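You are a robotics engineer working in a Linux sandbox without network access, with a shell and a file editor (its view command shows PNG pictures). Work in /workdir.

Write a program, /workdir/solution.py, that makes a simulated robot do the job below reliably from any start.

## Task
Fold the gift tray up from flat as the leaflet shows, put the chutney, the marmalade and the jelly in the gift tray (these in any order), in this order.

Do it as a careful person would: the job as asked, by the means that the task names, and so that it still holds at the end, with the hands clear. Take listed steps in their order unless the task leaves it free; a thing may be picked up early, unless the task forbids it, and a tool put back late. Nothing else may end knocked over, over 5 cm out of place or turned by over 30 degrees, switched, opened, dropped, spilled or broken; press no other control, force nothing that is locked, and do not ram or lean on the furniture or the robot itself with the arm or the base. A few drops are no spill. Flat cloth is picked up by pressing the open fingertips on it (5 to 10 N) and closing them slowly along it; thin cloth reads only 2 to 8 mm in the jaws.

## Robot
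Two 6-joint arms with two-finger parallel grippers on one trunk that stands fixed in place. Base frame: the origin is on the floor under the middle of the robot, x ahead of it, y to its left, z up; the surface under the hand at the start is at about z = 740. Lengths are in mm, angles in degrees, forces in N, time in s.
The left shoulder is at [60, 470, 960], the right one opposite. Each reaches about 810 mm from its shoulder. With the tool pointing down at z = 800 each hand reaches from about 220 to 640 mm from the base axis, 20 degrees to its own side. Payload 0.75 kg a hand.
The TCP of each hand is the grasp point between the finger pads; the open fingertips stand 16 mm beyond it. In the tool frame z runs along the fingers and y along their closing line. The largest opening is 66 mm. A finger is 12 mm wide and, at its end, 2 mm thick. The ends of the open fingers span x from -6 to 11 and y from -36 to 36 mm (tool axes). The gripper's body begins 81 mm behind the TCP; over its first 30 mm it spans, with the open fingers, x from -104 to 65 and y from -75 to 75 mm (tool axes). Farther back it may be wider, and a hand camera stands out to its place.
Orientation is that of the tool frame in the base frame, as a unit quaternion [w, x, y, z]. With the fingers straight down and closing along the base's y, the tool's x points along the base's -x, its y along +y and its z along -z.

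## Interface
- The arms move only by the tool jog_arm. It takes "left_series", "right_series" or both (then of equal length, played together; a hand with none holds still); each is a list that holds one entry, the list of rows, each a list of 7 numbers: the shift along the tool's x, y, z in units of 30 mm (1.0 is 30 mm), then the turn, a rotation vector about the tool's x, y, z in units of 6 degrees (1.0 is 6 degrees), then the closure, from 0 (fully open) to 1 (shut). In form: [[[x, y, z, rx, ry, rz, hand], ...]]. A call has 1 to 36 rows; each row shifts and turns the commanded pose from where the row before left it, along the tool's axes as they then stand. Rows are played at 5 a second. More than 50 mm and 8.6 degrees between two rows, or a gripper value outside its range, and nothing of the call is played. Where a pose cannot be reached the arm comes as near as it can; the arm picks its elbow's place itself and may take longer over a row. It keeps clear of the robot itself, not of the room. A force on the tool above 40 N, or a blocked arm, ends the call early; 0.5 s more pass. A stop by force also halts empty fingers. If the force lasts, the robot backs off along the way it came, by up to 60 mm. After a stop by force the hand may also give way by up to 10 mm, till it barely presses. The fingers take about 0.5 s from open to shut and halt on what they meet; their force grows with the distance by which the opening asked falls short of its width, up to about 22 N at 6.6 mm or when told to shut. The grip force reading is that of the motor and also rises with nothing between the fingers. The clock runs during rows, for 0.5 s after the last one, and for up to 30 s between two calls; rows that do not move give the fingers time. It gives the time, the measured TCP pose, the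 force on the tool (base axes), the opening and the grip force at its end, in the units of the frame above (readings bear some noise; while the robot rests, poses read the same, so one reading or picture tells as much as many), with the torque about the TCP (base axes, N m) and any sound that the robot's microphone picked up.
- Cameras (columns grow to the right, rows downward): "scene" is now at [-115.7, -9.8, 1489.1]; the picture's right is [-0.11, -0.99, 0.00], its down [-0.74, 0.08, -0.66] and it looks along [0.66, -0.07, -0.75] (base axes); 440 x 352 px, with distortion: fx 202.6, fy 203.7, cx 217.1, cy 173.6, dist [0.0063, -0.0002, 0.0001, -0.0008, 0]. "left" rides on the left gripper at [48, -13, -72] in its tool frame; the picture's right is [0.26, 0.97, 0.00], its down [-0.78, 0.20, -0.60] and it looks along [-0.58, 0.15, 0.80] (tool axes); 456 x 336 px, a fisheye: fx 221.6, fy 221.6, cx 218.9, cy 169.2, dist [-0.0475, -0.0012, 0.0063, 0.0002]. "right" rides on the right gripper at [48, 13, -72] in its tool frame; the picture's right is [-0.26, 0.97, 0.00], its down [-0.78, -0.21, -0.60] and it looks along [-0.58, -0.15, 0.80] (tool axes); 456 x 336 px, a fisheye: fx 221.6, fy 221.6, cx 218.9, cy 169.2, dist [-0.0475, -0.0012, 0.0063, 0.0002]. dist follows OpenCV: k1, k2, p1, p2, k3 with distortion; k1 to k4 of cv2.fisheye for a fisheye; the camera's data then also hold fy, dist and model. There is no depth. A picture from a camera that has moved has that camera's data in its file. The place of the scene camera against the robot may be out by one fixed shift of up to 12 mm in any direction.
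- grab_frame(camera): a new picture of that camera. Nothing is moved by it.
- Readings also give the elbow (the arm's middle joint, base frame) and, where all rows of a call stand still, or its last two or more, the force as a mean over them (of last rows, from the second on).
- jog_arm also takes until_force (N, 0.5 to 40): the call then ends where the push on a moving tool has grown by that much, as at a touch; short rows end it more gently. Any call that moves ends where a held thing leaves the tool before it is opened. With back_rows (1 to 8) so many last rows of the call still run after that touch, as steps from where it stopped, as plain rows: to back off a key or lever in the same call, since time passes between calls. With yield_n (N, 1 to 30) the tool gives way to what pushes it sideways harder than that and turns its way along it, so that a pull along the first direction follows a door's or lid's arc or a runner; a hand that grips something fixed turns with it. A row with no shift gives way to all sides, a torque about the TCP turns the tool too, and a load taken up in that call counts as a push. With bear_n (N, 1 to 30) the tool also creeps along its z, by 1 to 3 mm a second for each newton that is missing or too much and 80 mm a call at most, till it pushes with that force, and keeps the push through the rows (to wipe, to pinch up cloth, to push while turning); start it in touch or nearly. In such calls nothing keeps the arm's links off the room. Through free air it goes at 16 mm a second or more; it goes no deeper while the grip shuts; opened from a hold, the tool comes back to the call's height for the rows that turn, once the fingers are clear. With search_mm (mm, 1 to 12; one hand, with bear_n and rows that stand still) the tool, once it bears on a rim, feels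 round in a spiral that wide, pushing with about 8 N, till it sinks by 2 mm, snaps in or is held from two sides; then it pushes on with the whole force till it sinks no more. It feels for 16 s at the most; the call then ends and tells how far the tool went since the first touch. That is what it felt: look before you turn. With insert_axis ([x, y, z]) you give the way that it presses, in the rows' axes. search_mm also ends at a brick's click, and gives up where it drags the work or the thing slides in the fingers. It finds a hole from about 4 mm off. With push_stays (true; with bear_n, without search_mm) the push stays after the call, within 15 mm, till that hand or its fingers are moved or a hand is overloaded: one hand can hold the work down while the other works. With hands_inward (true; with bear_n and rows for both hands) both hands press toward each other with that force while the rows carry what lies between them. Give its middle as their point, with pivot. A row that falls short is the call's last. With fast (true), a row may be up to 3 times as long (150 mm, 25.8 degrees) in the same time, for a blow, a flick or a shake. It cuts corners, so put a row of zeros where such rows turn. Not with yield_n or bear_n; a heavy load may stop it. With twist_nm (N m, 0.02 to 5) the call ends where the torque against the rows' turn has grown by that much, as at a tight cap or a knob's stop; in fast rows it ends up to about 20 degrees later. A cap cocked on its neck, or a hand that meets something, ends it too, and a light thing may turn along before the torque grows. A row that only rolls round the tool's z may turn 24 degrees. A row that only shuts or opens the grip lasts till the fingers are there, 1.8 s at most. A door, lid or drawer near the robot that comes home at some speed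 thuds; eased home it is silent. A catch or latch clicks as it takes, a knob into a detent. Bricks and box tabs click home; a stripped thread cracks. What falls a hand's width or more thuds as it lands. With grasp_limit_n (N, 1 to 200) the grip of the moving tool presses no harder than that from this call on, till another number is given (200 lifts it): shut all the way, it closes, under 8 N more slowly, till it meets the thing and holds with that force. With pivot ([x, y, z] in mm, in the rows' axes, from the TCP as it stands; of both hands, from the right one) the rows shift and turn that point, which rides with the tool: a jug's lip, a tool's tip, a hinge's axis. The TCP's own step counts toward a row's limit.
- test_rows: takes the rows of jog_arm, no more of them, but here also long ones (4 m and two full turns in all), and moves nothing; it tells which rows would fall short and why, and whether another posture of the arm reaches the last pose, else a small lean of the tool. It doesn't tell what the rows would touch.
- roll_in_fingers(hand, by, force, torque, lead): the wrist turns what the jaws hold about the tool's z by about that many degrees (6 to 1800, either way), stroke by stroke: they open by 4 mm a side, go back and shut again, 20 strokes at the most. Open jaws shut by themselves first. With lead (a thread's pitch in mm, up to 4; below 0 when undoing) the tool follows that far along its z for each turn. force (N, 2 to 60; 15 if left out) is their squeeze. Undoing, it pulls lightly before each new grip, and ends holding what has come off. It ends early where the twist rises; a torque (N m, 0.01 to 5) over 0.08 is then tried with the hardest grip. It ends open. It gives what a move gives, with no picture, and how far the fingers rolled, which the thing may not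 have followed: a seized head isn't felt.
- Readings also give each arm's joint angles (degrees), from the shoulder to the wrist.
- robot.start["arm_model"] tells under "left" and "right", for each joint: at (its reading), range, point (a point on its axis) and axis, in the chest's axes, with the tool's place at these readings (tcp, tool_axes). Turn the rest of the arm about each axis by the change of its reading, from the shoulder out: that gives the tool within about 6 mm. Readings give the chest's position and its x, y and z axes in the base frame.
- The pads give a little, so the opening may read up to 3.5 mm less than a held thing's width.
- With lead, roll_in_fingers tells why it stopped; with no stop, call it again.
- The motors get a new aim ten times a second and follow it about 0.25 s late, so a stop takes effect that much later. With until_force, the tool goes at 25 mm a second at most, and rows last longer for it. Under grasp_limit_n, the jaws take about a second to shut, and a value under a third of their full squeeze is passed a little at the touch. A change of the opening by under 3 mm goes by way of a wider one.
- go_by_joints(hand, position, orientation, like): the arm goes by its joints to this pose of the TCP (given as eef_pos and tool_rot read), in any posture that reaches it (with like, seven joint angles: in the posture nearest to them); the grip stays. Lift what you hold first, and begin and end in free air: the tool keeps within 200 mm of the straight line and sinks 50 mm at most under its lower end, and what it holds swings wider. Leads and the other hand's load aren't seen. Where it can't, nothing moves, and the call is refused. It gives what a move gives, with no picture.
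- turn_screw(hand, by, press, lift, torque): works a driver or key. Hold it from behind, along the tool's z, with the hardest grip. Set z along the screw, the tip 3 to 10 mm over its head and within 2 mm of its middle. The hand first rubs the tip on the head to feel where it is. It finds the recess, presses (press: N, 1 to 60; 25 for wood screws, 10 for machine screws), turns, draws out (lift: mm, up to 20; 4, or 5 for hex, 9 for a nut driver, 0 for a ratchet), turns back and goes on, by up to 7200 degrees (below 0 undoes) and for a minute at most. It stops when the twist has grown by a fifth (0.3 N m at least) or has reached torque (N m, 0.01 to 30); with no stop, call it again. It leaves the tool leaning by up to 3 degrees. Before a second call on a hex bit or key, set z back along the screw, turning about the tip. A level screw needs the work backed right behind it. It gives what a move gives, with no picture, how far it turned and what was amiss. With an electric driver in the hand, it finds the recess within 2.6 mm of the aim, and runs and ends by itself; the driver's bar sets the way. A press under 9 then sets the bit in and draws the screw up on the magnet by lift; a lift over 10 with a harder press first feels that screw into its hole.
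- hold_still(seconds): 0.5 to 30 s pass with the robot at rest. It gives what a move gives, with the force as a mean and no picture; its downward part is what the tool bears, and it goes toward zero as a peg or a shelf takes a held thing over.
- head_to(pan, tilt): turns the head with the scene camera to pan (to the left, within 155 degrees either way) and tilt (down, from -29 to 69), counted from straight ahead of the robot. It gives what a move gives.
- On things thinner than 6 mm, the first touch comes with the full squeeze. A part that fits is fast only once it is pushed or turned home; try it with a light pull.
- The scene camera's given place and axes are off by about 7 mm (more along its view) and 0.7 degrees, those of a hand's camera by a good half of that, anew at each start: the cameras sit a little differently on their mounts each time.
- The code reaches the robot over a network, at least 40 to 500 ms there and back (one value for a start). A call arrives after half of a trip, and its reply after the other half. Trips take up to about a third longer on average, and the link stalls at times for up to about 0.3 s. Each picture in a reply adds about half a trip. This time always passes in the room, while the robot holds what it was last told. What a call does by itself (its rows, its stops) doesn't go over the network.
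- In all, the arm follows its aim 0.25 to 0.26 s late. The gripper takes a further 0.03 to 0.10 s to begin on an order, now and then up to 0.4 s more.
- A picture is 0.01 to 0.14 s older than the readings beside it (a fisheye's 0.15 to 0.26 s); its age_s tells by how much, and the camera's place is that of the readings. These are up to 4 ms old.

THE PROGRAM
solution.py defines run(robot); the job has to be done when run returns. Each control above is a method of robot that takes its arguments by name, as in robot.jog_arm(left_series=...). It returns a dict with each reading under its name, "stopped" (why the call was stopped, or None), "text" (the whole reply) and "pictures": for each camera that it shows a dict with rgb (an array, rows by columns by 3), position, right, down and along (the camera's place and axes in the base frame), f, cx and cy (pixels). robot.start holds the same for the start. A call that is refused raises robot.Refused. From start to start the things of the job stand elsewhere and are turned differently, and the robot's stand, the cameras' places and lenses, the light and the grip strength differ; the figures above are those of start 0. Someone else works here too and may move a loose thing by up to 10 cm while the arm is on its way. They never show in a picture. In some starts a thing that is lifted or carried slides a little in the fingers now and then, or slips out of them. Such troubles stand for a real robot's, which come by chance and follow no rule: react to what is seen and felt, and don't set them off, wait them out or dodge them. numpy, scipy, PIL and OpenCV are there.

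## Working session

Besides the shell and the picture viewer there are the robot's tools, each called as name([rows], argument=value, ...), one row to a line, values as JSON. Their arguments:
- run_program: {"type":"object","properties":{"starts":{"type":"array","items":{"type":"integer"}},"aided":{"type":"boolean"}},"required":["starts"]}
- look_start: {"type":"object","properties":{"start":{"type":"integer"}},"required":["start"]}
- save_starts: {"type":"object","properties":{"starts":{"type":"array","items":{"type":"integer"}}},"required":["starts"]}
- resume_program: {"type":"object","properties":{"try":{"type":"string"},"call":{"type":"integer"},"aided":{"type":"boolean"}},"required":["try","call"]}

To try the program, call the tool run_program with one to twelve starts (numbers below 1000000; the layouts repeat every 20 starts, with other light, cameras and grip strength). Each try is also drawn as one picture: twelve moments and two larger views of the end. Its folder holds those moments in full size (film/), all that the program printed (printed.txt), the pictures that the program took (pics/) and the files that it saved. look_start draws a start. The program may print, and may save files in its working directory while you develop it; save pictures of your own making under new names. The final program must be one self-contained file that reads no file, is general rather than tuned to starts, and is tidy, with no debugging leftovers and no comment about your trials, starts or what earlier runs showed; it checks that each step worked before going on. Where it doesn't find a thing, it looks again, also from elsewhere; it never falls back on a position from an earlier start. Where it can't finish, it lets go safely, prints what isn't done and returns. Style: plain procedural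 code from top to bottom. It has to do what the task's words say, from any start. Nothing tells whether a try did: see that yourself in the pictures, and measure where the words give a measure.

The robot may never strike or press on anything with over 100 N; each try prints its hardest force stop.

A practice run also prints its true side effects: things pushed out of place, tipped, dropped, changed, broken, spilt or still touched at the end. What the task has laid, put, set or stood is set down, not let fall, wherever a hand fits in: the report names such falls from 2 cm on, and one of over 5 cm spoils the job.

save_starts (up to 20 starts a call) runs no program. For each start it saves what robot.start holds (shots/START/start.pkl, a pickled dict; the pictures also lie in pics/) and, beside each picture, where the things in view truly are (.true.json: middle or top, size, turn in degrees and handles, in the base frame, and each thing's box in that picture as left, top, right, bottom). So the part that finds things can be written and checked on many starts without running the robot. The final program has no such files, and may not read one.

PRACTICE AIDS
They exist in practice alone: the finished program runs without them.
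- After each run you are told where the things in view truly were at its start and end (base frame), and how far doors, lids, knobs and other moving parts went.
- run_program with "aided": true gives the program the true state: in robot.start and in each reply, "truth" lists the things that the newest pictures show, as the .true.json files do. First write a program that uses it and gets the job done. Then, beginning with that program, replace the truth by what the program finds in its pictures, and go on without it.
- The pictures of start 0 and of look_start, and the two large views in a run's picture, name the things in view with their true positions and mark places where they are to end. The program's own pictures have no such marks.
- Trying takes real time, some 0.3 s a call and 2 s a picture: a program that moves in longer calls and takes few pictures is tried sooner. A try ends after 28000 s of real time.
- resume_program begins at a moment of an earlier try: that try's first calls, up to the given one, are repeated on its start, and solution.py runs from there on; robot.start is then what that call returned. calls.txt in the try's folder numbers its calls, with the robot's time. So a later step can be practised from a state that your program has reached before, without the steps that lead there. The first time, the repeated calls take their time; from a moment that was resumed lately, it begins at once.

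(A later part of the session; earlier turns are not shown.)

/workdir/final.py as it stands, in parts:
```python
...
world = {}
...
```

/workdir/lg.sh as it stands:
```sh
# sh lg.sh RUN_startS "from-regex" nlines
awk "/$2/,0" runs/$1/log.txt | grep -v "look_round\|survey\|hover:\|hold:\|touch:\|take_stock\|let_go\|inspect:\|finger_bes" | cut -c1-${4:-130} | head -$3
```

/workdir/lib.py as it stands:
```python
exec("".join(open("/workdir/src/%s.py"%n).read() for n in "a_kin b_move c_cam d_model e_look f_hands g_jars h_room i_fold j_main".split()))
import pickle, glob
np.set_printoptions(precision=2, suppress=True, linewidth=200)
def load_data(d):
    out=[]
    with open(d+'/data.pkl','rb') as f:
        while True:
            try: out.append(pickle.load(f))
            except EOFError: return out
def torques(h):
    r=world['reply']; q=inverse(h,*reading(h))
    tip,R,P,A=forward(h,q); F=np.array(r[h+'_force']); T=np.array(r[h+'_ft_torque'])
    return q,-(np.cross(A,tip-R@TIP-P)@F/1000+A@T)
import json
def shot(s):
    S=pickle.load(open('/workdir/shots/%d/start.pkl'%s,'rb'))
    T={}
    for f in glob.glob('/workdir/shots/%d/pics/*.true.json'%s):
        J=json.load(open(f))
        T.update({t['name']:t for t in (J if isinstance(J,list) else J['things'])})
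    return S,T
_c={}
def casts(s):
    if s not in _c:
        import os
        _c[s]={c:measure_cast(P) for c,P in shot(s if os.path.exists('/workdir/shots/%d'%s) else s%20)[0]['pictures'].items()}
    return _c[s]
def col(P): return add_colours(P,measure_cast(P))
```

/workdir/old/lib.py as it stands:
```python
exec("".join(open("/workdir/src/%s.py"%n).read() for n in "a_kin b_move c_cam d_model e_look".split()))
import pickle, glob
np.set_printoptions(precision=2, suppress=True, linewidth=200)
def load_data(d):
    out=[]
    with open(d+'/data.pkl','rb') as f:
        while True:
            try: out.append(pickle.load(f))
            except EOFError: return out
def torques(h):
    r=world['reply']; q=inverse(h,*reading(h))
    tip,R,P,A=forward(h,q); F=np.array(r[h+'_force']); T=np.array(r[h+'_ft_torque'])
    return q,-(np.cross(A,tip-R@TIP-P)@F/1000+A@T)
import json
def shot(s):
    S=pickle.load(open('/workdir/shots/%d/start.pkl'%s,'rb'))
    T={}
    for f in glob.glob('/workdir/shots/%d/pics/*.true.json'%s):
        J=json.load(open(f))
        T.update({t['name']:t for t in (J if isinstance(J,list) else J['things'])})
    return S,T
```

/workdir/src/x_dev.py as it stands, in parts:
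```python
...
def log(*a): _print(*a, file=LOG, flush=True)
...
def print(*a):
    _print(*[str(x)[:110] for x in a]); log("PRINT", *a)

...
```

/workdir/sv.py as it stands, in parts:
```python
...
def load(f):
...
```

```bash
cd /workdir && cat src/d_model.py src/b_move.py
```

```text
# ---- A model of the card, and laying it on a picture

# The tray's axes: x across it, away from the robot; y along it, to the left; z up from the table.
HALF_WIDTH, HALF_LENGTH, EAR_CREASE = 59.0, 120.8, 117.3
WALL, RIM, INNER, CARD = 45.0, 6.8, 43.0, 3.0
WOOD = (0.2, -0.27)
END = ("outer", "rim", "inner")
CREASES = ([("wall", sx) for sx in SIGNS] + [("ear", sx, sy) for sx in SIGNS for sy in SIGNS]
           + [(name, sy) for sy in SIGNS for name in END])
SHAPES = {"floor": [(-59, -120.8), (59, -120.8), (59, 120.8), (-59, 120.8)],
          "wall": [(0, -117.3), (45, -117.3), (45, 117.3), (0, 117.3)],
          "ear": [(0, 3), (48, 3), (51.5, 6.5), (51.5, 26), (29, 41.5), (0, 43.5)],
          "outer": [(0, -60.5), (45, -60.5), (45, 60.5), (0, 60.5)],
          "rim": [(0, -56.7), (6.8, -56.7), (6.8, 56.7), (0, 56.7)],
          "inner": [(0, -56.7), (43, -53.5), (43, -42.5), (45.7, -40.5), (45.7, -21.5), (43, -19.5),
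                    (43, 19.5), (45.7, 21.5), (45.7, 40.5), (43, 42.5), (43, 53.5), (0, 56.7)]}
# The angles that a crease is looked for at; an end's three creases go together.
STATES = {"wall": [[a] for a in (0, 8, 16, 26, 38, 50, 62, 74, 85)],
          "outer": [[a, 0, 0] for a in (0, 10, 20, 35)] + [[50, rim, inner] for rim in (8, 30, 54) for inner in (5, 30, 55)] + [[90, 90, 90]]}


def panels(angles):
    """Origin, outward axis and axis along the crease of the floor and of each crease's panel."""
    found = {("floor",): (vec(0, 0, CARD / 2), vec(1, 0, 0), vec(0, 1, 0))}
    a = dict(zip(CREASES, np.radians(angles)))
    for sx in SIGNS:
        c, s = np.cos(a["wall", sx]), np.sin(a["wall", sx])
        origin, rise, inward = vec(sx * HALF_WIDTH, 0, CARD / 2), vec(sx * c, 0, s), vec(-sx * s, 0, c)
        found["wall", sx] = origin, rise, vec(0, 1, 0)
        for sy in SIGNS:
            out = vec(0, sy, 0) * np.cos(a["ear", sx, sy]) + inward * np.sin(a["ear", sx, sy])
            found["ear", sx, sy] = origin + vec(0, sy * EAR_CREASE, 0), out, rise
    for sy in SIGNS:
        origin, turned = vec(0, sy * HALF_LENGTH, CARD / 2), 0.0
        for name, length in (("outer", WALL), ("rim", RIM), ("inner", INNER)):
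            turned += a[name, sy]
            out = vec(0, sy * np.cos(turned), np.sin(turned))
            found[name, sy] = origin, out, vec(1, 0, 0)
            origin = origin + length * out
    return np.array([found[key] for key in [("floor",)] + CREASES])


def edge_marks(spacing, start):
    """Points along the panels' edges: panel number, place on the panel, outward normal, whether the edge is a crease."""
    marks = []
    for number, key in enumerate([("floor",)] + CREASES):
        shape = np.array(SHAPES[key[0]], float)
        for a, b in zip(shape, np.roll(shape, -1, 0)):
            n, d = max(1, int(np.linalg.norm(b - a) / spacing)), unit(b - a)
            crease = {"floor": True, "wall": d[1] < 0.5, "ear": d[1] < -0.99, "inner": d[1] < -0.99}.get(key[0], d[0] == 0)
            marks += [(number, *(a + (b - a) * (i + start) / n), d[1], -d[0], crease) for i in range(n)]
    return np.array(marks)


MARKS, RINGS = edge_marks(4.5, 0.5), edge_marks(16, 0)


def mark_points(marks, angles):
    frames = panels(angles)[marks[:, 0].astype(int)]
    return frames[:, 0] + marks[:, 1:2] * frames[:, 1] + marks[:, 2:3] * frames[:, 2], frames


def silhouette(picture, camera, angles):
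    mask = np.zeros(picture["rgb"].shape[:2], np.uint8)
    pixels = np.round(project(picture, camera, mark_points(RINGS, angles)[0]) * 8).astype(np.int32)
    for number in range(len(CREASES) + 1):
        cv2.fillPoly(mask, [pixels[RINGS[:, 0] == number]], 1, shift=3)
    return mask


def ramp(values, low, high):
    return np.clip((values - low) / (high - low), 0, 1)


def colour_layers(picture):
    """The picture's channels, its brightness, and where it shows the middle of the table, neither dark nor burnt out."""
    r, g, b = cv2.split(cv2.GaussianBlur(picture["rgb"].astype(np.float32), (0, 0), 0.8) + 3)
    light, (place, axes) = r / np.percentile(r, 88), camera_of(picture)
    sights = (rays(picture, np.indices(r.shape)[::-1].transpose(1, 2, 0)) @ axes.T).reshape(*r.shape, 3)
    ground = place + sights * (TABLE - place[2]) / np.minimum(sights[..., 2:], -0.01)
    return r, g, b, light, (light > 0.6) & (g < 250) & (np.abs(ground[..., 0] - 480) < 200) & (np.abs(ground[..., 1]) < 400)


def measure_cast(picture):
    """How much redder and bluer than it is a camera shows the table's wood."""
    r, g, b, _, plain = colour_layers(picture)
    red, blue = np.log(r / g) - WOOD[0], np.log(b / g) - WOOD[1]
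    bluer = np.percentile(np.r_[blue[plain], 0], 20)
    return np.median(np.r_[red[plain & (np.abs(blue - bluer) < 0.05) & (r < 252)], 0]), bluer


def add_colours(picture, cast):
    """Per pixel: brightness, redness and blueness against the wood, and how much it looks like card."""
    r, g, b, light, plain = colour_layers(picture)
    red, blue = np.log(r / g) - cast[0], np.log(b / g) - cast[1]
    wood = plain & (blue < -0.17)
    wood_red, wood_blue = (np.median(red[wood]), np.median(blue[wood])) if wood.sum() > 2000 else WOOD
    full = np.clip(np.median(np.r_[blue[plain & (blue > wood_blue + 0.1)] - wood_blue, 0.25]), 0.15, 0.25)
    # Card that is lit only by the wood's glow shows redder and less blue.
    pink = ramp(blue - wood_blue + 1.2 * np.maximum(red - 0.39, 0), 0, full)
    pink = np.minimum(pink, np.maximum(ramp(b, 222, 250), ramp(g, 256, 250)))
    pink *= 0.5 + 0.5 * np.maximum(ramp(red, 0.1, 0.15), ramp(r, 240, 252))
    glare = (pink > 0.25) & (g > 200) & (red < 0.5 * np.median(np.r_[red[(pink > 0.7) & (light > 0.6)], 0]) - 0.03)
    if picture["model"] == "fisheye":
        light[cv2.morphologyEx(np.uint8(glare), cv2.MORPH_OPEN, np.ones((3, 3))) > 0] = 0.35
    picture.update(light=light, shade=np.log(g + 17), tones=np.log(cv2.GaussianBlur(np.float32(picture["rgb"]), (0, 0), 0.9) + 20),
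                   red=(red - max(wood_red, 0.17)) / (4 * full), blue=(blue - wood_blue) / (4 * full), pink=np.float32(pink),
                   card=np.float32((2 * ramp(pink, 0.35, 0.75) - 1) * (cv2.erode(light, np.ones((3, 3))) > 0.4)))
    return picture


def agreement(picture, camera, angles):
    """Pixels of card that the model covers, less the other pixels that it covers."""
    return float(picture["card"][silhouette(picture, camera, angles) > 0].sum())


def search_place(picture, camera, angles, steps):
    """Slide and spin the camera over the model till they agree best."""
    best = agreement(picture, camera, angles)
    for step in steps:
        for _ in range(6):
            pivot = vec(*np.clip(camera[0][:2], -60, 60), 0)
            tries = [(camera[0] + step * vec(x, y, 0), camera[1]) for x in (-1, 0, 1) for y in (-1, 0, 1) if x or y]
            tries += [(pivot + R @ (camera[0] - pivot), R @ camera[1]) for R in (rot("z", s * step / 2.5) for s in SIGNS)]
            scores = [agreement(picture, other, angles) for other in tries]
            if max(scores) <= best:
                break
            best, camera = max(scores), tries[np.argmax(scores)]
    return camera


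def search_creases(picture, camera, angles, creases):
    """Change a crease's state where another one, with its own best camera place, agrees clearly better."""
    for key in [key for key in creases if key[0] in STATES]:
        first = CREASES.index(key)
        tries = [np.r_[angles[:first], state, angles[first + len(state):]] for state in STATES[key[0]]]
        best = max(((search_place(picture, camera, other, (8, 4, 2)), other) for other in tries), key=lambda pair: agreement(picture, *pair))
        if agreement(picture, *best) > 1.003 * agreement(picture, camera, angles):
            camera, angles = best
    return camera, angles


def measure_ear(picture, camera, angles, key):
    """An ear stands before other card, so its angle is told by the shading at its edges."""
    number = CREASES.index(key)
    marks = MARKS[(MARKS[:, 0] == number + 1) & (MARKS[:, 5] == 0) & (MARKS[:, 2] > 8)]
    edges = np.minimum(cv2.morphologyEx(picture["shade"], cv2.MORPH_GRADIENT, np.ones((5, 5))), 0.4)
    lit = np.float32(cv2.erode(cv2.dilate(picture["light"], np.ones((5, 5))), np.ones((11, 11))) > 0.33)

    def contrast(a):
        pixels = project(picture, camera, mark_points(marks, np.r_[angles[:number], a, angles[number + 1:]])[0])
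        return sample(edges * lit, pixels).sum() / (sample(lit, pixels).sum() + 3) * (1.2 if a > 70 else 1)

    return max((-36, -20, 0, 20, 45, 80, 85, 90), key=contrast)


def outline_matches(picture, camera, angles, reach):
    """Where the card's outline is seen near where the model puts it."""
    points, frames = mark_points(MARKS, angles)
    pixels = project(picture, camera, points)
    along = project(picture, camera, points + 0.5 * (MARKS[:, 3:4] * frames[:, 2] - MARKS[:, 4:5] * frames[:, 1])) - pixels
    normals = along[:, ::-1] * [1, -1] / np.maximum(np.linalg.norm(along, axis=1, keepdims=True), 1e-6)
    outward = project(picture, camera, points + 0.5 * (MARKS[:, 3:4] * frames[:, 1] + MARKS[:, 4:5] * frames[:, 2])) - pixels
    normals *= np.where(np.sum(normals * outward, 1) < 0, -1, 1)[:, None]
    across = np.cross(frames[:, 1], frames[:, 2])
    lifted = project(picture, camera, points + CARD / 2 * across) - pixels
    # A cut edge isn't pink, so there the outline is that of the face turned to the camera.
    face = np.sign(np.where(MARKS[:, 5], np.sum(lifted * normals, 1), np.sum(across * (camera[0] - points), 1)))
    pixels = pixels + face[:, None] * lifted
    mask = silhouette(picture, camera, angles).astype(np.float32)
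    free = np.all([sample(mask, pixels + beyond) < 0.2 for beyond in (2.5 * normals, 5 * normals, 2.5 * normals + 8 * outward)], 0)
    steps = np.arange(-reach - 4, reach + 5)
    lines = pixels[:, None] + steps[None, :, None] * normals[:, None]
    lit = cv2.erode(sample(picture["light"], lines), np.ones((1, 9), np.uint8)) > 0.4
    drop = cv2.filter2D(sample(picture["pink"], lines), -1, vec(0.2, 0.4, 0.4, 0, -0.4, -0.4, -0.2)[None])
    score = np.where(lit & (np.abs(steps) <= reach), drop * (1 - 0.3 * np.abs(steps) / reach), 0)
    best = np.clip(np.argmax(score, 1), 1, len(steps) - 2)
    before, peak, after = [drop[np.arange(len(best)), best + i] for i in (-1, 0, 1)]
    offset = steps[best] + np.clip(0.5 * (after - before) / np.maximum(2 * peak - before - after, 1e-3), -1, 1)
    seen = free & (score.max(1) > 0.25)
    return {"marks": MARKS[seen], "face": face[seen], "normals": normals[seen], "visible": np.sum(seen | free & lit[:, reach + 4]),
            "pixels": (pixels + offset[:, None] * normals)[seen]}


def outline_errors(picture, camera, angles, found):
    points, frames = mark_points(found["marks"], angles)
    points = points + CARD / 2 * found["face"][:, None] * np.cross(frames[:, 1], frames[:, 2])
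    return np.sum((project(picture, camera, points) - found["pixels"]) * found["normals"], 1)


def fit_outline(picture, camera, angles, doubt, reaches):
    """Camera pose (tray axes) and crease angles that lay the model on the picture; doubt: how far each may be off."""
    def unpack(x):
        x = x * doubt
        return (camera[0] + x[:3], from_rotvec(np.radians(x[3:6])) @ camera[1]), angles + x[6:]

    x = np.zeros(len(doubt))
    for reach in reaches:
        found = outline_matches(picture, *unpack(x), reach)
        for _ in range(3):
            error = outline_errors(picture, *unpack(x), found)
            J = np.array([(outline_errors(picture, *unpack(x + 0.01 * e), found) - error) / 0.01 if d else 0 * error
                          for e, d in zip(np.eye(len(x)), doubt)]).T
            weight = 1 / (1 + (error / (0.3 * reach)) ** 2) / (0.3 * reach) ** 2
            x = x - np.linalg.solve(J.T @ (J * weight[:, None]) + np.eye(len(x)), J.T @ (weight * error) + x)
    good = np.sum(np.abs(outline_errors(picture, *unpack(x), found)) < 1.5)
    return {"camera": unpack(x)[0], "angles": unpack(x)[1], "good": good, "share": good / max(found["visible"], 1)}


# ---- Moving the soft arms

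# Per joint: N m for a degree of give, degrees lost to friction, degrees of sag for a N m of weight.
STIFFNESS = vec(0.75, 4.6, 3.9, 1.36, 0.65, 0.18)
FRICTION = {"left": vec(0.31, 0.68, 0.56, 0.2, 0.2, 0.36), "right": vec(0.27, 0.84, 0.58, 0.2, 0.2, 0.34)}
SAG = vec(0, 0.15, 0.2, 0.7, 0.5, 0)

# What is known so far of the things on the table, and of each arm.
world = {}
arms = {}


class Trouble(Exception):
    """A step of the job did not work."""


def note(reply):
    world["reply"] = reply
    world["clicks"] += str(reply.get("heard")).count("click")
    return reply


def reading(hand):
    """Fingertip pose as the motors read it."""
    w, x, y, z = world["reply"][hand + "_tool_rot"]
    R = Rotation.from_quat([x, y, z, w]).as_matrix()
    return np.array(world["reply"][hand + "_eef_pos"], float) + R @ TIP, R


def sag(hand, q):
    _, R, points, axes = forward(hand, q)
    links = [(0.8, 0.3 * points[1] + 0.7 * points[2], 1), (0.75, (points[2] + points[3]) / 2, 2),
             (0.85, points[3] + 90 * R[:, 2] - 12 * R[:, 0], 5)]
    return SAG * sum(mass * 0.00981 * np.cross(axes, at - points)[:, 2] * (np.arange(6) <= last)
                     for mass, at, last in links)


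def take_stock(hand):
    """Make the hand's present pose its goal, and tell the robot so unless the other hand is too near for that."""
    q = inverse(hand, *reading(hand))
    arms[hand].update(goal=true_pose(hand), q=q, way=np.zeros(6), push=np.zeros(3))
    with suppress(world["robot"].Refused):
        command(hand, forward(hand, q + sag(hand, q))[:2])


def true_pose(hand):
    tip, R = reading(hand)
    return tip + arms[hand]["shift"], arms[hand]["twist"] @ R


def correct(hand, shift, twist):
    """Take in how far the hand truly lies from where it is read."""
    arm = arms[hand]
    tip, R = arm["goal"]
    arm.update(goal=(tip + shift - arm["shift"], twist @ arm["twist"].T @ R), shift=shift, twist=twist)


def aim_for(hand, tip, R, gap, push):
    """Joint aims and opening that bring the soft arm to a pose, against its friction and sag, pushing with a force."""
    arm = arms[hand]
    q = inverse(hand, tip - arm["shift"], arm["twist"].T @ R)
    flex = 0.3 * joint_torques(hand, q, push - arm["push"]) / STIFFNESS
    arm["way"] = np.clip(arm["way"] + (q - arm["q"] + flex) / 0.05, -1, 1)
    arm.update(q=q, goal=(tip, R), gap=gap, push=push)
    return np.r_[q + sag(hand, q) + FRICTION[hand] * arm["way"] + arm["bias"] + joint_torques(hand, q, push) / STIFFNESS, gap]


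def row_between(hand, pose, aim):
    (old_tip, old_R), (tip, R) = pose, forward(hand, aim)[:2]
    shift = old_R.T @ (tip - R @ TIP - old_tip + old_R @ TIP)
    return np.r_[shift / 30, np.degrees(to_rotvec(old_R.T @ R)) / 6, np.clip(1 - aim[6] / 66, 0, 1)]


def to(tip=None, R=None, gap=None, push=None, step=30.0, rows=1):
    """One leg of a path; what is left out stays as it is."""
    return {"tip": tip, "R": R, "gap": gap, "push": push, "step": step, "rows": rows}


def waypoints(hand, legs):
    tip, R = arms[hand]["goal"]
    gap, push = arms[hand]["gap"], arms[hand]["push"]
    points = []
    for leg in legs:
        tip1, R1, gap1, push1 = [old if leg[key] is None else leg[key]
                                 for key, old in (("tip", tip), ("R", R), ("gap", gap), ("push", push))]
        turn = to_rotvec(R.T @ R1)
        n = int(np.ceil(max(leg["rows"], np.linalg.norm(tip1 - tip) / leg["step"], np.degrees(np.linalg.norm(turn)) / 5.5)))
        for t in np.arange(1, n + 1) / n:
            points.append((tip + t * (tip1 - tip), R @ from_rotvec(t * turn), gap + t * (gap1 - gap), push + t * (push1 - push)))
        tip, R, gap, push = tip1, R1, gap1, push1
    return points


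def command(hand, pose):
    """Tell the robot the hand's commanded pose outright, keeping the arm's posture."""
    tip, R = pose
    x, y, z, w = Rotation.from_matrix(R).as_quat()
    note(world["robot"].go_by_joints(hand=hand, position=(tip - R @ TIP).tolist(), orientation=[w, x, y, z],
                                     like=list(world["reply"][hand + "_joint angles"])))
    arms[hand]["command"] = pose


def move_both(paths):
    """Play a path for each hand named."""
    carrying = any(holds_jar(hand) for hand in paths)
    points = {hand: waypoints(hand, legs) for hand, legs in paths.items()}
    rows, poses = {hand: [] for hand in paths}, {hand: [] for hand in paths}
    for i in range(max(len(p) for p in points.values())):
        aims = {hand: aim_for(hand, *p[min(i, len(p) - 1)]) for hand, p in points.items()}
        steps = [row_between(hand, arms[hand]["command"], aim) for hand, aim in aims.items()]
        parts = 1 + int(max(max(np.linalg.norm(step[:3]) / 1.5, np.linalg.norm(step[3:6]) / 1.25) for step in steps))
        for hand, aim in aims.items():
            before = np.r_[inverse(hand, *arms[hand]["command"]), aim[6]]
            for between in np.linspace(before, aim, parts + 1)[1:]:
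                rows[hand].append(row_between(hand, arms[hand]["command"], between).tolist())
                arms[hand]["command"] = forward(hand, between)[:2]
                poses[hand].append(arms[hand]["command"])
    ends = {hand: arms[hand]["command"] for hand in HANDS}
    done = 0
    while done < max(len(r) for r in rows.values()):
        reply = note(world["robot"].jog_arm(**{hand + "_series": [r[done:done + 36]] for hand, r in rows.items()}))
        trouble = reply["stopped"] or ("a pose is out of reach" if "out of reach" in reply["text"] else None)
        if not trouble:
            done += 36
            continue
        for hand in HANDS:
            arms[hand]["command"] = reading(hand)
        # Card that slides out from between the fingers stops the rows too, but is no mishap.
        if carrying or "left the tool" not in trouble:
            raise Trouble(trouble)
        done += int(re.search(r"stopped in row (\d+)", reply["text"])[1])
        for hand in sorted(HANDS, key=lambda hand: hand in paths):
            command(hand, poses[hand][done - 1] if hand in paths else ends[hand])
    for hand in HANDS:
        arms[hand]["command"] = ends[hand]


def move(hand, *legs):
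    move_both({hand: legs})


def jaws(hand, gap):
    arms[hand]["gap"] = gap
    note(world["robot"].jog_arm(**{hand + "_series": [[[0, 0, 0, 0, 0, 0, 1 - gap / 66]]]}))


def width(hand):
    return world["reply"][hand + "_width"]


def holds_jar(hand):
    return arms[hand]["gap"] == 0 and 38 < width(hand) < 53


def settle(hand, within=1.0, tries=3):
    """Trim the command till the readings show the fingertips at their goal."""
    arm = arms[hand]
    for _ in range(tries):
        if np.linalg.norm(true_pose(hand)[0] - arm["goal"][0]) < within:
            return
        q = inverse(hand, *reading(hand))
        lag = inverse(hand, *arm["command"]) - q - sag(hand, q) - FRICTION[hand] * arm["way"]
        arm["bias"] = np.clip(arm["bias"] + 0.7 * (lag - arm["bias"]), -0.7, 0.7)
        arm["q"] = q
        move(hand, to(rows=2))


def rest_at(hand, tip):
    """Take the place where a contact has halted the fingertips as their goal."""
    arm = arms[hand]
    arm["goal"] = (tip, arm["goal"][1])
    arm["q"] = inverse(hand, tip - arm["shift"], arm["twist"].T @ arm["goal"][1])
```

```bash
cd /workdir && sh lg.sh 058_start256 "== raise the near" 70 170
```

```text
== raise the near wall call 132 t=286
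  look 33 r 122 0.97 err[ 0 -1  0] dz1.7 tw [ 0.8 -1.8] 
  touch r 4.3
  look 34 l 131 0.99 err[ 4 12  1] dz-3.0 tw [ 3.9 -1.5] 
  look 35 l 98 0.97 err[ 7 14  1] dz-3.6 tw [ 3.8 -1.4] 
  touch l 0.0
#146 raise_wall:16 l[-67 31 7] e[3 1 -2] w66 | 
#147 raise_wall:17 l[-3 27 29] e[-9 -3 9] w66 r[-2 -58 3] e[4 2 0] w0 | N=149 nr=-40 nl=-40 !! ['stopped in row 36 (left hand): the force on the tool passed its limit at 
PRINT raise the near wall: stopped in row 36 (left hand): the force on the tool passed its limit at 40 N (the readings are from after the stop); the commanded pose is now
  look 37 left FAILED
PRINT raise the near wall: the left camera doesn't make out the tray
  look 39 left FAILED
PRINT raise the near wall: the left camera doesn't make out the tray
  look 41 left FAILED
PRINT raise the near wall: the left camera doesn't make out the tray
  look 43 left FAILED
PRINT raise the near wall: the left camera doesn't make out the tray
  look 45 left FAILED
PRINT raise the near wall: the left camera doesn't make out the tray
PRINT Stopped: could not raise the near wall. Not done: folding the tray, putting the chutney in, putting the marmalade in, putting the jelly in.
END t=403 N=82 F=84 nr=-17 nl=-17 fr=-33 fl=-31 Ro=0 Rr=-0 Ri=-0 Lo=0 Lr=-0 Li=0
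```

```bash
cd /workdir && sh lg.sh 058_start236 "== raise the far" 60 200; grep -h "#147" runs/058_start256/log.txt; cat src/x_dev.py
```

```text
== raise the far wall call 94 t=236
  look 24 r 109 0.98 err[-1 -2 -1] dz0.3 tw [ 0.6 -2.2] 
  touch r 1.3
  look 25 l 106 0.95 err[ 4  3 -1] dz-6.1 tw [ 4.7 -2. ] 
  look 26 l 95 0.99 err[ 5  6 -1] dz-5.6 tw [ 4.9 -1.9] 
  touch l 6.0
#108 raise_wall:16 l[66 76 9] e[0 -4 0] w66 | F=24 
#109 raise_wall:17 l[-3 79 24] e[4 -1 7] w66 r[-5 -2 3] e[2 1 0] w0 | F=150 fr=-39 fl=-39 Lo=0 
#110 raise_wall:17 l[-5 78 19] e[1 -2 1] w66 r[-5 -2 3] e[2 1 0] w0 | F=160 fr=-74 fl=-72 
#111 raise_wall:21 l[45 79 47] e[2 -1 1] w66 | F=86 fr=-36 fl=-36 
  look 27 l 105 0.92 err[-5  0 -1] dz-0.4 tw [ 4.3 -1.2] N=7(14) F=84(86)
== raise the near wall call 114 t=293
  look 29 r 126 0.89 err[-1 -2  0] dz-0.5 tw [ 0.3 -2.4] 
  touch r 2.3
  look 30 l 124 0.95 err[ 2  9 -1] dz-1.1 tw [ 3.9 -1.5] 
  look 31 l 101 0.93 err[ 5 12  0] dz-1.9 tw [ 3.8 -1.6] 
  touch l 0.0
#128 raise_wall:16 l[-66 29 7] e[3 -1 -1] w66 | 
#129 raise_wall:17 l[-3 26 31] e[-8 -4 11] w66 r[2 -57 3] e[5 0 0] w0 | N=145 nr=-31 nl=-31 @[428 12 0] !! ['stopped in row 36 (left hand): the force on the tool passed its limit at 40 N (the readings
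PRINT raise the near wall: stopped in row 36 (left hand): the force on the tool passed its limit at 40 N (the readings are from after the stop); the commanded pose is now the measured one
  look 33 l 118 0.78 err[ 1  1 -1] dz-5.2 tw [ 3.9 -1. ] N=12(81) nr=0(-15) nl=0(-15)
  touch l 1.7
  look 34 r 88 0.76 err[ 1 -5 -1] dz1.1 tw [ 0.6 -2.3] N=12(80) nr=0(-15) nl=0(-15)
  touch r 1.4
#147 slide_tray:17 l[-36 73 2] e[1 4 -1] w0 r[-19 -59 3] e[0 -3 0] w0 | @[426 18 -4] 
#148 slide_tray:26 l[-36 73 3] e[0 0 0] w0 r[-20 -59 3] e[0 0 0] w0 | 
  look 35 l 96 0.88 err[-5 -1 -2] dz-0.3 tw [ 4.1 -1.4] N=12(80) nr=0(-15) nl=0(-15)
  look 37 l 131 0.85 err[-3  0 -1] dz-0.4 tw [ 4.2 -1.4] N=-36(80) F=86(86) nr=0(-15) nl=0(-15)
  look 38 r 155 0.83 err[ 1 -5  0] dz1.2 tw [-0.1 -2. ] N=-51(80) nr=0(-15) nl=0(-15)
  touch r 3.7
  look 39 left FAILED
PRINT raise the near wall: the left camera doesn't make out the tray
  look 41 l 126 0.84 err[-3  0  0] dz-0.3 tw [ 4.2 -1.5] N=-37(80) F=86(86) nr=0(-15) nl=0(-15)
  look 42 r 154 0.82 err[ 1 -5  1] dz1.2 tw [-0.1 -1.9] N=-52(80) nr=0(-15) nl=0(-15)
  touch r 3.9
  look 43 left FAILED
PRINT raise the near wall: the left camera doesn't make out the tray
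  look 45 l 124 0.85 err[-3  0 -1] dz-0.3 tw [ 4.1 -1.5] N=-36(80) F=86(86) nr=0(-15) nl=0(-15)
  look 46 r 148 0.79 err[ 1 -5  1] dz1.3 tw [-0.1 -2. ] N=-52(80) nr=0(-15) nl=0(-15)
  touch r 3.9
  look 47 left FAILED
PRINT raise the near wall: the left camera doesn't make out the tray
  look 49 l 134 0.85 err[-3  0 -1] dz-0.4 tw [ 4.2 -1.6] N=-37(80) F=86(86) nr=0(-15) nl=0(-15)
  look 50 r 155 0.82 err[ 1 -5  1] dz1.4 tw [-0.  -1.9] N=-52(80) nr=0(-15) nl=0(-15)
  touch r 4.0
  look 51 left FAILED
PRINT raise the near wall: the left camera doesn't make out the tray
  look 53 l 129 0.94 err[-4 -1 -1] dz-0.6 tw [ 4.  -1.4] N=77(80) F=85(86) nr=0(-15) nl=0(-15)
== fold the left ears in call 222 t=561
  look 55 r 106 0.85 err[ 0 -3  0] dz1.4 tw [ 0.4 -2.4] nr=0(-15) nl=0(-15)
  touch r 2.4
  look 56 l 115 0.97 err[-4  0 -1] dz-0.9 tw [ 4.  -1.4] nr=0(-15) nl=0(-15)
#232 fold_ears:15 l[107 128 17] e[2 0 3] w0 | 
#233 fold_ears:16 l[44 88 12] e[-3 -1 2] w0 | F=80 fl=172 
#234 fold_ears:17 l[27 135 80] e[1 -1 0] w0 | fl=92 
#235 fold_ears:21 l[82 101 78] e[2 1 -2] w0 | F=87 @[427 18 -3] 
#236 fold_ears:15 l[-105 127 14] e[0 -1 0] w0 | 
#237 fold_ears:16 l[-44 91 10] e[3 2 0] w0 | N=75 nl=161 
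#238 fold_ears:17 l[-25 136 80] e[0 0 0] w0 | nl=84 
#239 fold_ears:21 l[-77 100 80] e[3 0 0] w0 | N=81 
#147 raise_wall:17 l[-3 27 29] e[-9 -3 9] w66 r[-2 -58 3] e[4 2 0] w0 | N=149 nr=-40 nl=-40 !! ['stopped in row 36 (left hand): the force on the tool passed its limit at 40 N (the readings are from after the']


# ---- dev helpers
import pickle, time, sys, copy, traceback
np.set_printoptions(precision=1, suppress=True, linewidth=200)
LOG = open("log.txt", "w")
DEV = {"n": 0, "snaps": 0, "A": np.zeros(12), "told": np.zeros(12), "T": {}, "flip": None}
NAMES = "N F nr nl fr fl Ro Rr Ri Lo Lr Li".split()
def log(*a): _print(*a, file=LOG, flush=True)
_print = print
def print(*a):
    _print(*[str(x)[:110] for x in a]); log("PRINT", *a)

def take_truth(r):
    T = {t["name"]: t for t in r.get("truth", []) or []}
    DEV["T"].update(T)
    if "gift tray" in T and DEV["flip"] is None: DEV["flip"] = np.sin(np.radians(T["gift tray"]["yaw"])) < 0
    N, F, L, R = ("front", "back", "left", "right") if DEV["flip"] else ("back", "front", "right", "left")
    for i, k in enumerate(CREASES):
        if k[0] == "wall": n = (N if k[1] < 0 else F) + " wall"
        elif k[0] == "ear": n = (R if k[2] < 0 else L) + " " + (N if k[1] < 0 else F) + " ear"
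        else: n = (R if k[1] < 0 else L) + {"outer": " outer wall", "rim": " wall top", "inner": " inner wall"}[k[0]]
        if "gift tray " + n in T: DEV["A"][i] = T["gift tray " + n]["now"]

def changed():
    A, told = DEV["A"], DEV["told"]
    s = " ".join("%s=%.0f" % (n, a) for n, a, b in zip(NAMES, A, told) if abs(a - b) > 1.4)
    DEV["told"] = np.where(abs(A - told) > 1.4, A, told)
    g = DEV["T"].get("gift tray")
    if g:
        p = np.r_[g["centre"][:2], g["yaw"] % 180 - 90]
        if np.abs(p - DEV.get("p", 0)).max() > 2: DEV["p"] = p; s += " @%s" % p.round().astype(int)
    for n in JARS:
        j = DEV["T"].get(n)
        if j:
            p = np.r_[j["centre"], j.get("tilt") or 0]
            if np.abs(p - DEV.get(n, 0)).max() > 2: DEV[n] = p; s += " %s%s" % (n[:3], p.round().astype(int))
    return s

def caller():
    f = sys._getframe(2)
    while f.f_code.co_name in ("move", "move_both", "command", "jaws", "grab", "call"): f = f.f_back
    return "%s:%d" % (f.f_code.co_name, f.f_lineno - f.f_code.co_firstlineno)

class Counter:
    def __init__(self, robot): self.r = robot; self.start = robot.start; self.Refused = robot.Refused
    def __getattr__(self, name):
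        def call(**k):
            DEV["n"] += 1
            r = getattr(self.r, name)(**k)
            take_truth(r)
            if name == "grab_frame":
                DEV["snaps"] += 1
                pickle.dump({"pic": r["pictures"][k["camera"]], "cam": k["camera"], "T": DEV["T"], "A": DEV["A"], "arms": arms, "by": caller(), "args": DEV.get("args"),
                             "world": {a: ({x: y for x, y in b.items() if x != "pictures"} if a == "reply" else b) for a, b in world.items() if a != "robot"}}, open("snap_%03d.pkl" % DEV["snaps"], "wb"))
                return r
            with open("data.pkl", "ab") as f: pickle.dump(({a: v for a, v in r.items() if a not in ("pictures",)}, arms), f)
            s = ""
            for h in HANDS:
                if (h + "_series" in k or k.get("hand") == h) and "origin" in world:
                    old, world["reply"] = world["reply"], r
                    s += " %s%s e%s w%.0f" % (h[0], in_tray(true_pose(h)[0]).round().astype(int), ((true_pose(h)[0] - arms[h]["goal"][0]) @ world["axes"]).round().astype(int), r[h + "_width"])
                    world["reply"] = old
            known = ("clock", "left_", "right_", "chest", "head pan", "stops so far", "left joints allow", "right joints allow")
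            extra = [l[:110] for l in r["text"].split("\n") if l and not l.startswith(known)]
            log(re.sub(r"\[ ", "[", re.sub(" +", " ", "#%d %s%s | %s %s" % (DEV["n"], caller(), s, changed(), "!! %s" % extra if extra else ""))))
            return r
        return call

_look, _look_at_jar, _survey, _attempt, _begin, _run, _touch = look, look_at_jar, survey, attempt, begin, run, touch
def tray_err():
    g = DEV["T"].get("gift tray")
    est = np.r_[world["origin"][:2], yaw_of(world["axes"])]
    return "err%s" % (est - np.r_[g["centre"][:2], g["yaw"] % 180 - 90]).round().astype(int) if g else "at%s" % est.round().astype(int)
def look(hand, creases=(), close=False):
    DEV["args"] = (creases, close)
    try: F = _look(hand, creases, close)
    except Trouble:
        log("  look", DEV["snaps"], hand, "FAILED"); raise
    log("  look", DEV["snaps"], hand[0], "%d %.2f" % (F["good"], F["share"]), tray_err(), "dz%.1f" % arms[hand]["shift"][2], "tw", np.degrees(to_rotvec(arms[hand]["twist"]))[:2],
        " ".join("%s=%.0f(%.0f)" % (n, a, b) for n, a, b, k in zip(NAMES, world["angles"], DEV["A"], CREASES) if k in creases or DEV["T"] and abs(a - b) > 12))
    return F
def look_at_jar(hand, name):
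    DEV["args"] = name
    try: d = _look_at_jar(hand, name)
    except Trouble:
        log("  jar", DEV["snaps"], hand, name, "FAILED"); raise
    j = DEV["T"].get(name)
    log("  jar", DEV["snaps"], hand[0], name, "moved %.1f" % d, "err", (world["jars"][name][:2] - (j["centre"][:2] if j else 0)).round(), "dz%.1f" % arms[hand]["shift"][2], "LYING %s" % world["lying"][name] if name in world["lying"] else "")
    return d
def survey():
    _survey()
    log("  survey", DEV["snaps"], tray_err(), "depth %d" % world["depth"], *[(world["jars"][n][:2] - (DEV["T"][n]["centre"][:2] if n in DEV["T"] else 0)).round().astype(int) for n in JARS], changed())
def touch(hand, tip, force):
    z = arms[hand]["shift"][2]; _touch(hand, tip, force); log("  touch", hand[0], "%.1f" % (z - arms[hand]["shift"][2]))
class Enough(Exception): pass
def attempt(what, step):
    if STOP and what.startswith(STOP): 
        pickle.dump(({k: v for k, v in world.items() if k != "robot"}, arms, DEV), open("stage%d.pkl" % DEV["n"], "wb")); log("== stop call", DEV["n"]); raise Enough()
    pickle.dump(({k: v for k, v in world.items() if k != "robot"}, arms, DEV), open("stage%d.pkl" % DEV["n"], "wb"))
    log("==", what, "call", DEV["n"], "t=%d" % world["reply"]["clock"])
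    _attempt(what, step)
def begin(robot):
    if not RESUME:
        take_truth(robot.start); return _begin(robot)
    w, a, d = pickle.load(open("/workdir/runs/%s/stage%d.pkl" % RESUME, "rb"))
    world["lying"] = {}; world.update(w); arms.update(a); DEV.update(d); world["robot"] = robot
def run(robot):
    try: _run(Counter(robot))
    except Enough: pass
    except Exception: log(traceback.format_exc()); raise
    log("END t=%d" % world["reply"]["clock"], " ".join("%s=%.0f" % x for x in zip(NAMES, DEV["A"])))
_carry = carry
def carry(hand, name, spot, R):
    _carry(hand, name, spot, R); log("  slip %.1f" % arms[hand]["slip"])
```

```bash
cd /workdir && python3 sv.py 3 1 058:256:35,37,39,41,43,45 && cat sv.py
```

```text
from lib import *
import sys,os
def load(f):
    S=pickle.load(open(f,'rb')); world.clear(); world.update(S['world']); arms.clear(); arms.update(S['arms'])
    for h in HANDS: arms[h].setdefault('errors',[np.r_[arms[h]['shift'][2],to_rotvec(arms[h]['twist'])]]*4)
    world.setdefault('lying',{})
    if 'casts' not in world: world['casts']=casts(int(f.split('start')[1].split('/')[0]))
    for h in HANDS: arms[h].setdefault('spins',[])
    if os.environ.get('TRUE'): world['angles']=S['A'].copy()
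    class R:
        def grab_frame(self,camera): return {'pictures':{camera:dict(S['pic'])}}
    world['robot']=R(); return S
def draw(f,scale=1):
    S=load(f); h=S['cam']; P=S['pic']; im=cv2.resize(P['rgb'][...,::-1],None,fx=scale,fy=scale,interpolation=cv2.INTER_CUBIC); txt=''
    def poly(px,c): cv2.polylines(im,[np.round(((px+.5)*scale-.5)*8).astype('i4')],True,c,1,cv2.LINE_AA,3)
    if not os.environ.get('RAW'):
      try:
        if h=='scene': cam=camera_of(P)
        elif isinstance(S['args'],str):
            look_at_jar(h,S['args']); cam=hand_camera(h)
            for z in (0,62): poly(project(P,cam,[world['jars'][S['args']]+z*UP+JAR_RADIUS*rot('z',a)[0] for a in range(0,360,10)]),(0,255,0))
        else:
            F=look(h,*S['args']); txt='%d %.2f'%(F['good'],F['share'])
            px=project(P,F['camera'],mark_points(RINGS,F['angles'])[0])
            for n in range(13): poly(px[RINGS[:,0]==n],(0,160,0))
      except Trouble as t: txt='FAIL'
    if h!='scene': im=im[::-1,::-1].copy()
    cv2.putText(im,f.split('_')[1][5:-5]+' '+f[-7:-4]+h[0]+' '+txt,(4,14),0,0.5,(255,255,0),1)
    return im
if __name__=='__main__':
    # sv.py cols scale run:start:n,n,n ...
    cols,scale=int(sys.argv[1]),float(sys.argv[2]); ims=[]
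    for a in sys.argv[3:]:
        r,s,ns=a.split(':')
        ims+=[cv2.resize(draw('runs/%03d_start%s/snap_%03d.pkl'%(int(r),s,int(n)),scale),(int(456*scale),int(336*scale))) for n in ns.split(',')]
    while len(ims)%cols: ims.append(ims[0]*0)
    cv2.imwrite('v/a.png',np.vstack([np.hstack(ims[i:i+cols]) for i in range(0,len(ims),cols)]))
```

View /workdir/v/a.png

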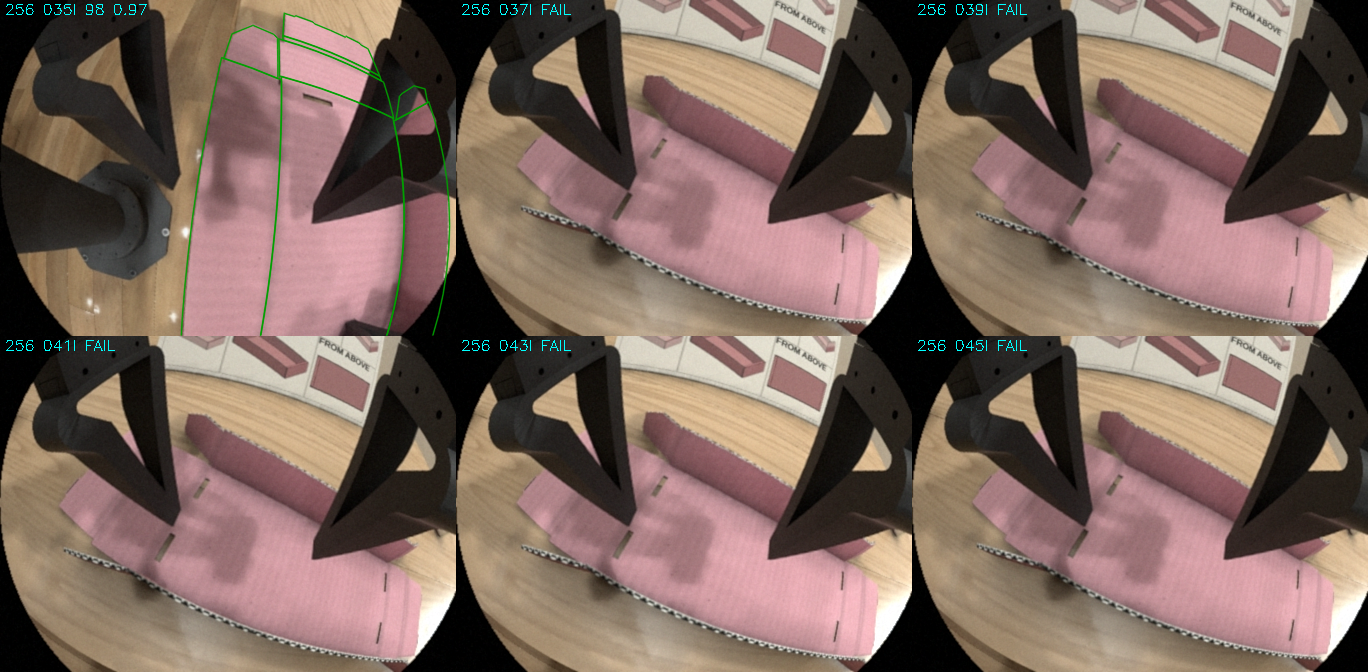

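```bash
cd /workdir && grep -h "raise_wall:17" runs/05[5-8]*/log.txt | grep -v "F=1" | cut -c1-120 | awk 'NR%1==0' | grep "r\[[-0-9]* -[3-9][0-9]" | head -50; grep -l "limit at" runs/05*/log.txt | while read f; do echo $f; grep "limit at" $f | grep -v PRINT | cut -c1-190; done
```

```text
#149 raise_wall:17 l[-2 29 28] e[-8 -2 7] w66 r[-1 -52 3] e[3 2 0] w0 | N=150 nr=-39 nl=-39 
#150 raise_wall:17 l[0 28 23] e[-5 -2 3] w66 r[-1 -52 3] e[3 2 0] w0 | N=160 nr=-76 nl=-76 
#153 raise_wall:17 l[-1 27 26] e[-7 -4 6] w66 r[-2 -54 3] e[1 0 0] w0 | N=153 nr=-48 nl=-48 
#154 raise_wall:17 l[1 27 23] e[-5 -3 3] w66 r[-2 -54 3] e[1 0 0] w0 | N=161 nr=-78 nl=-78 
#129 raise_wall:17 l[-3 26 31] e[-8 -4 11] w66 r[2 -57 3] e[5 0 0] w0 | N=145 nr=-31 nl=-31 @[428 12 0] !! ['stopped in 
#147 raise_wall:17 l[-3 27 29] e[-9 -3 9] w66 r[-2 -58 3] e[4 2 0] w0 | N=149 nr=-40 nl=-40 !! ['stopped in row 36 (left
runs/058_start236/log.txt
#129 raise_wall:17 l[-3 26 31] e[-8 -4 11] w66 r[2 -57 3] e[5 0 0] w0 | N=145 nr=-31 nl=-31 @[428 12 0] !! ['stopped in row 36 (left hand): the force on the tool passed its limit at 40 N (th
runs/058_start256/log.txt
#147 raise_wall:17 l[-3 27 29] e[-9 -3 9] w66 r[-2 -58 3] e[4 2 0] w0 | N=149 nr=-40 nl=-40 !! ['stopped in row 36 (left hand): the force on the tool passed its limit at 40 N (the readings a
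```

```bash
cd /workdir && sed -n '/#147/,$p' runs/058_start256/log.txt | cut -c1-160 | head -24; cat > t47.py <<'E'
from sv import *
for f in ['runs/058_start256/snap_037.pkl','runs/058_start256/snap_041.pkl','runs/058_start236/snap_033.pkl','runs/058_start236/snap_037.pkl','runs/058_start236/snap_053.pkl']:
    S=load(f); print(f,S['by'],S['args'],world['angles'].round(), S['A'].round())
E
python3 t47.py; cat t16.py
```

```text
#147 raise_wall:17 l[-3 27 29] e[-9 -3 9] w66 r[-2 -58 3] e[4 2 0] w0 | N=149 nr=-40 nl=-40 !! ['stopped in row 36 (left hand): the force on the tool passed its
PRINT raise the near wall: stopped in row 36 (left hand): the force on the tool passed its limit at 40 N (the readings are from after the stop); the commanded p
#148 take_stock:5 l[-4 28 31] e[-1 0 1] w66 | N=146 nr=-33 nl=-33 
#149 let_go:7 l[-4 27 31] e[-1 0 2] w66 | nr=-29 nl=-29 
#150 take_stock:5 r[-1 -58 3] e[0 0 0] w0 | N=144 nr=-26 nl=-26 @[429 15 -1] 
#151 let_go:9 l[-3 26 105] e[0 -2 0] w66 | N=82 nr=-17 nl=-17 @[452 11 -7] 
#152 let_go:9 r[0 -58 106] e[1 1 1] w0 | 
#153 look_round:1 l[-126 401 221] e[1 0 1] w66 r[-144 -460 223] e[-2 -1 3] w66 | 
  survey 36 err[-18  20   8] depth 121 [-26   7] [-57  39] [-24  30] 
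#155 hover:3 l[-2 57 75] e[-2 -3 0] w66 | 
  look 37 left FAILED
PRINT raise the near wall: the left camera doesn't make out the tray
#157 take_stock:5 l[-2 57 76] e[1 -1 0] w66 | 
#158 let_go:7 l[-2 57 76] e[1 -1 0] w66 | 
#159 take_stock:5 r[-144 -461 223] e[0 0 0] w66 | 
#160 let_go:7 r[-144 -461 223] e[0 0 0] w66 | 
#161 let_go:9 l[-1 57 106] e[1 0 1] w66 | 
#162 let_go:9 r[-144 -461 223] e[0 0 0] w66 | 
#163 look_round:1 l[-127 402 220] e[0 1 0] w66 r[-140 -457 219] e[2 1 -1] w66 | 
  survey 38 err[-18  20   8] depth 121 [-26   7] [-57  39] [-24  30] 
#165 hover:3 l[2 58 77] e[2 -2 2] w66 | 
  look 39 left FAILED
PRINT raise the near wall: the left camera doesn't make out the tray
#167 take_stock:5 l[1 58 77] e[0 0 0] w66 | 
runs/058_start256/snap_037.pkl look:2 ((), False) [ 12.  83.   0.   0. -33. -33.   0.   0.   0.   0.   0.   0.] [ 82.  84. -17. -17. -33. -31.   0.  -0.  -0.   0.  -0.   0.]
runs/058_start256/snap_041.pkl look:2 ((), False) [ 12.  83.   0.   0. -33. -33.   0.   0.   0.   0.   0.   0.] [ 82.  84. -17. -17. -33. -31.   0.  -0.  -0.   0.  -0.   0.]
runs/058_start236/snap_033.pkl look:2 ((), False) [ 12.  87.   0.   0. -35. -35.   0.   0.   0.   0.   0.   0.] [ 81.  86. -15. -15. -36. -35.   0.  -0.  -0.   0.  -0.   0.]
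runs/058_start236/snap_037.pkl look:2 ([('wall', -1), ('wall', 1)], False) [ 12.  85.   0.   0. -37. -37.   0.   0.   0.   0.   0.   0.] [ 80.  86. -15. -15. -36. -35.   0.  -0.  -0.   0.  -0.   0.]
runs/058_start236/snap_053.pkl look:2 ([('wall', -1), ('wall', 1)], False) [-52.  86.   0.   0. -33. -37.   0.   0.   0.   0.   0.   0.] [ 80.  86. -15. -15. -36. -35.   0.  -0.  -0.   0.  -0.   0.]
# regression: looks now vs logged
import sys,glob
from sv import *
for run in sys.argv[1:]:
    old={int(l.split()[1]):l.split() for l in open('runs/%s/log.txt'%run) if l.startswith('  look')}; D=[]
    for f in sorted(glob.glob('runs/%s/snap_*.pkl'%run)):
        S=load(f); h=S['cam']; n=int(f[-7:-4])
        if n not in old: continue
        try: F=look(h,*S['args'])
        except Trouble: print(run,n,'FAIL',old[n][:6]); continue
        if old[n][3]=='FAILED': print(run,n,'now ok'); continue
        D.append([F['good']-int(old[n][3]),F['share']-float(old[n][4]),F['share']])
        if D[-1][1]<-.08: print(run,n,F['good'],F['share'],old[n][3:5])
    print(run,np.mean(D,0),np.min(D,0))
```

```bash
cd /workdir && cat > t48.py <<'E'
import glob,pickle,re,numpy as np
from lib import *
for d in sorted(glob.glob('runs/0[45]*_start*')):
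    try: L=open(d+'/log.txt').read().split('\n')
    except: continue
    if int(d[5:8])<46: continue
    R=[]
    try:
        f=open(d+'/data.pkl','rb')
        while True: R.append(pickle.load(f))
    except Exception: pass
    calls=[i for i,l in enumerate(L) if l.startswith('#')]
    if len(calls)!=len(R): continue
    step='';out='';t=''
    k=0
    for l in L:
        if l.startswith('=='): step=l
        if l.startswith('  touch l'): t=l.split()[-1]
        if l.startswith('#'):
            r=R[k][0];k+=1
            if 'raise_wall:17' in l and 'near' in step:
                out+=' | t%s %s N%s F%.0f %s'%(t,re.search(r'e\[.*?\]',l)[0],(re.search(r'N=(\d+)',l) or [0,'?'])[1],np.linalg.norm(r['left_force']),'STOP' if 'limit' in l else '')
    if out: print(d[5:],out[:170])
E
python3 t48.py | tail -50
```

```text
048_start180  | t0.9 e[-5 -3 6] N150 F29  | t0.9 e[-3 -3 1] N160 F21 
048_start181  | t0.1 e[-45 -1 21] N44 F2 STOP | t1.7 e[-5 -3 2] N160 F26 
048_start182  | t1.2 e[-6 5 3] N152 F34  | t1.2 e[-4 5 -2] N161 F31 
048_start183  | t4.4 e[-4 3 6] N148 F30  | t4.4 e[-1 3 0] N160 F22 
048_start184  | t5.2 e[-6 -1 5] N150 F31  | t5.2 e[-3 0 0] N160 F23 
048_start185  | t0.3 e[-8 -1 5] N150 F32  | t0.3 e[-6 -1 0] N160 F26 
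048_start186  | t6.0 e[2 2 7] N150 F23  | t6.0 e[4 2 2] N159 F15 
048_start187  | t1.6 e[-5 -1 6] N151 F30  | t1.6 e[-3 -1 1] N160 F23 
048_start188  | t4.0 e[-5 -1 6] N149 F29  | t4.0 e[-2 -1 1] N160 F21 
048_start189  | t5.3 e[-5 1 4] N149 F30  | t5.3 e[-3 1 -1] N160 F22 
048_start190  | t4.1 e[-5 -1 4] N151 F32  | t4.1 e[-3 -1 0] N160 F24 
048_start191  | t0.1 e[-8 -2 6] N152 F32  | t0.1 e[-6 -2 1] N160 F27 
058_start156  | t0.0 e[-8 -2 7] N150 F31  | t0.0 e[-5 -2 3] N160 F26 
058_start216  | t0.0 e[-7 -4 6] N153 F34  | t0.0 e[-5 -3 3] N161 F29 
058_start236  | t0.0 e[-8 -4 11] N145 F6 STOP
058_start256  | t0.0 e[-9 -3 9] N149 F8 STOP
```

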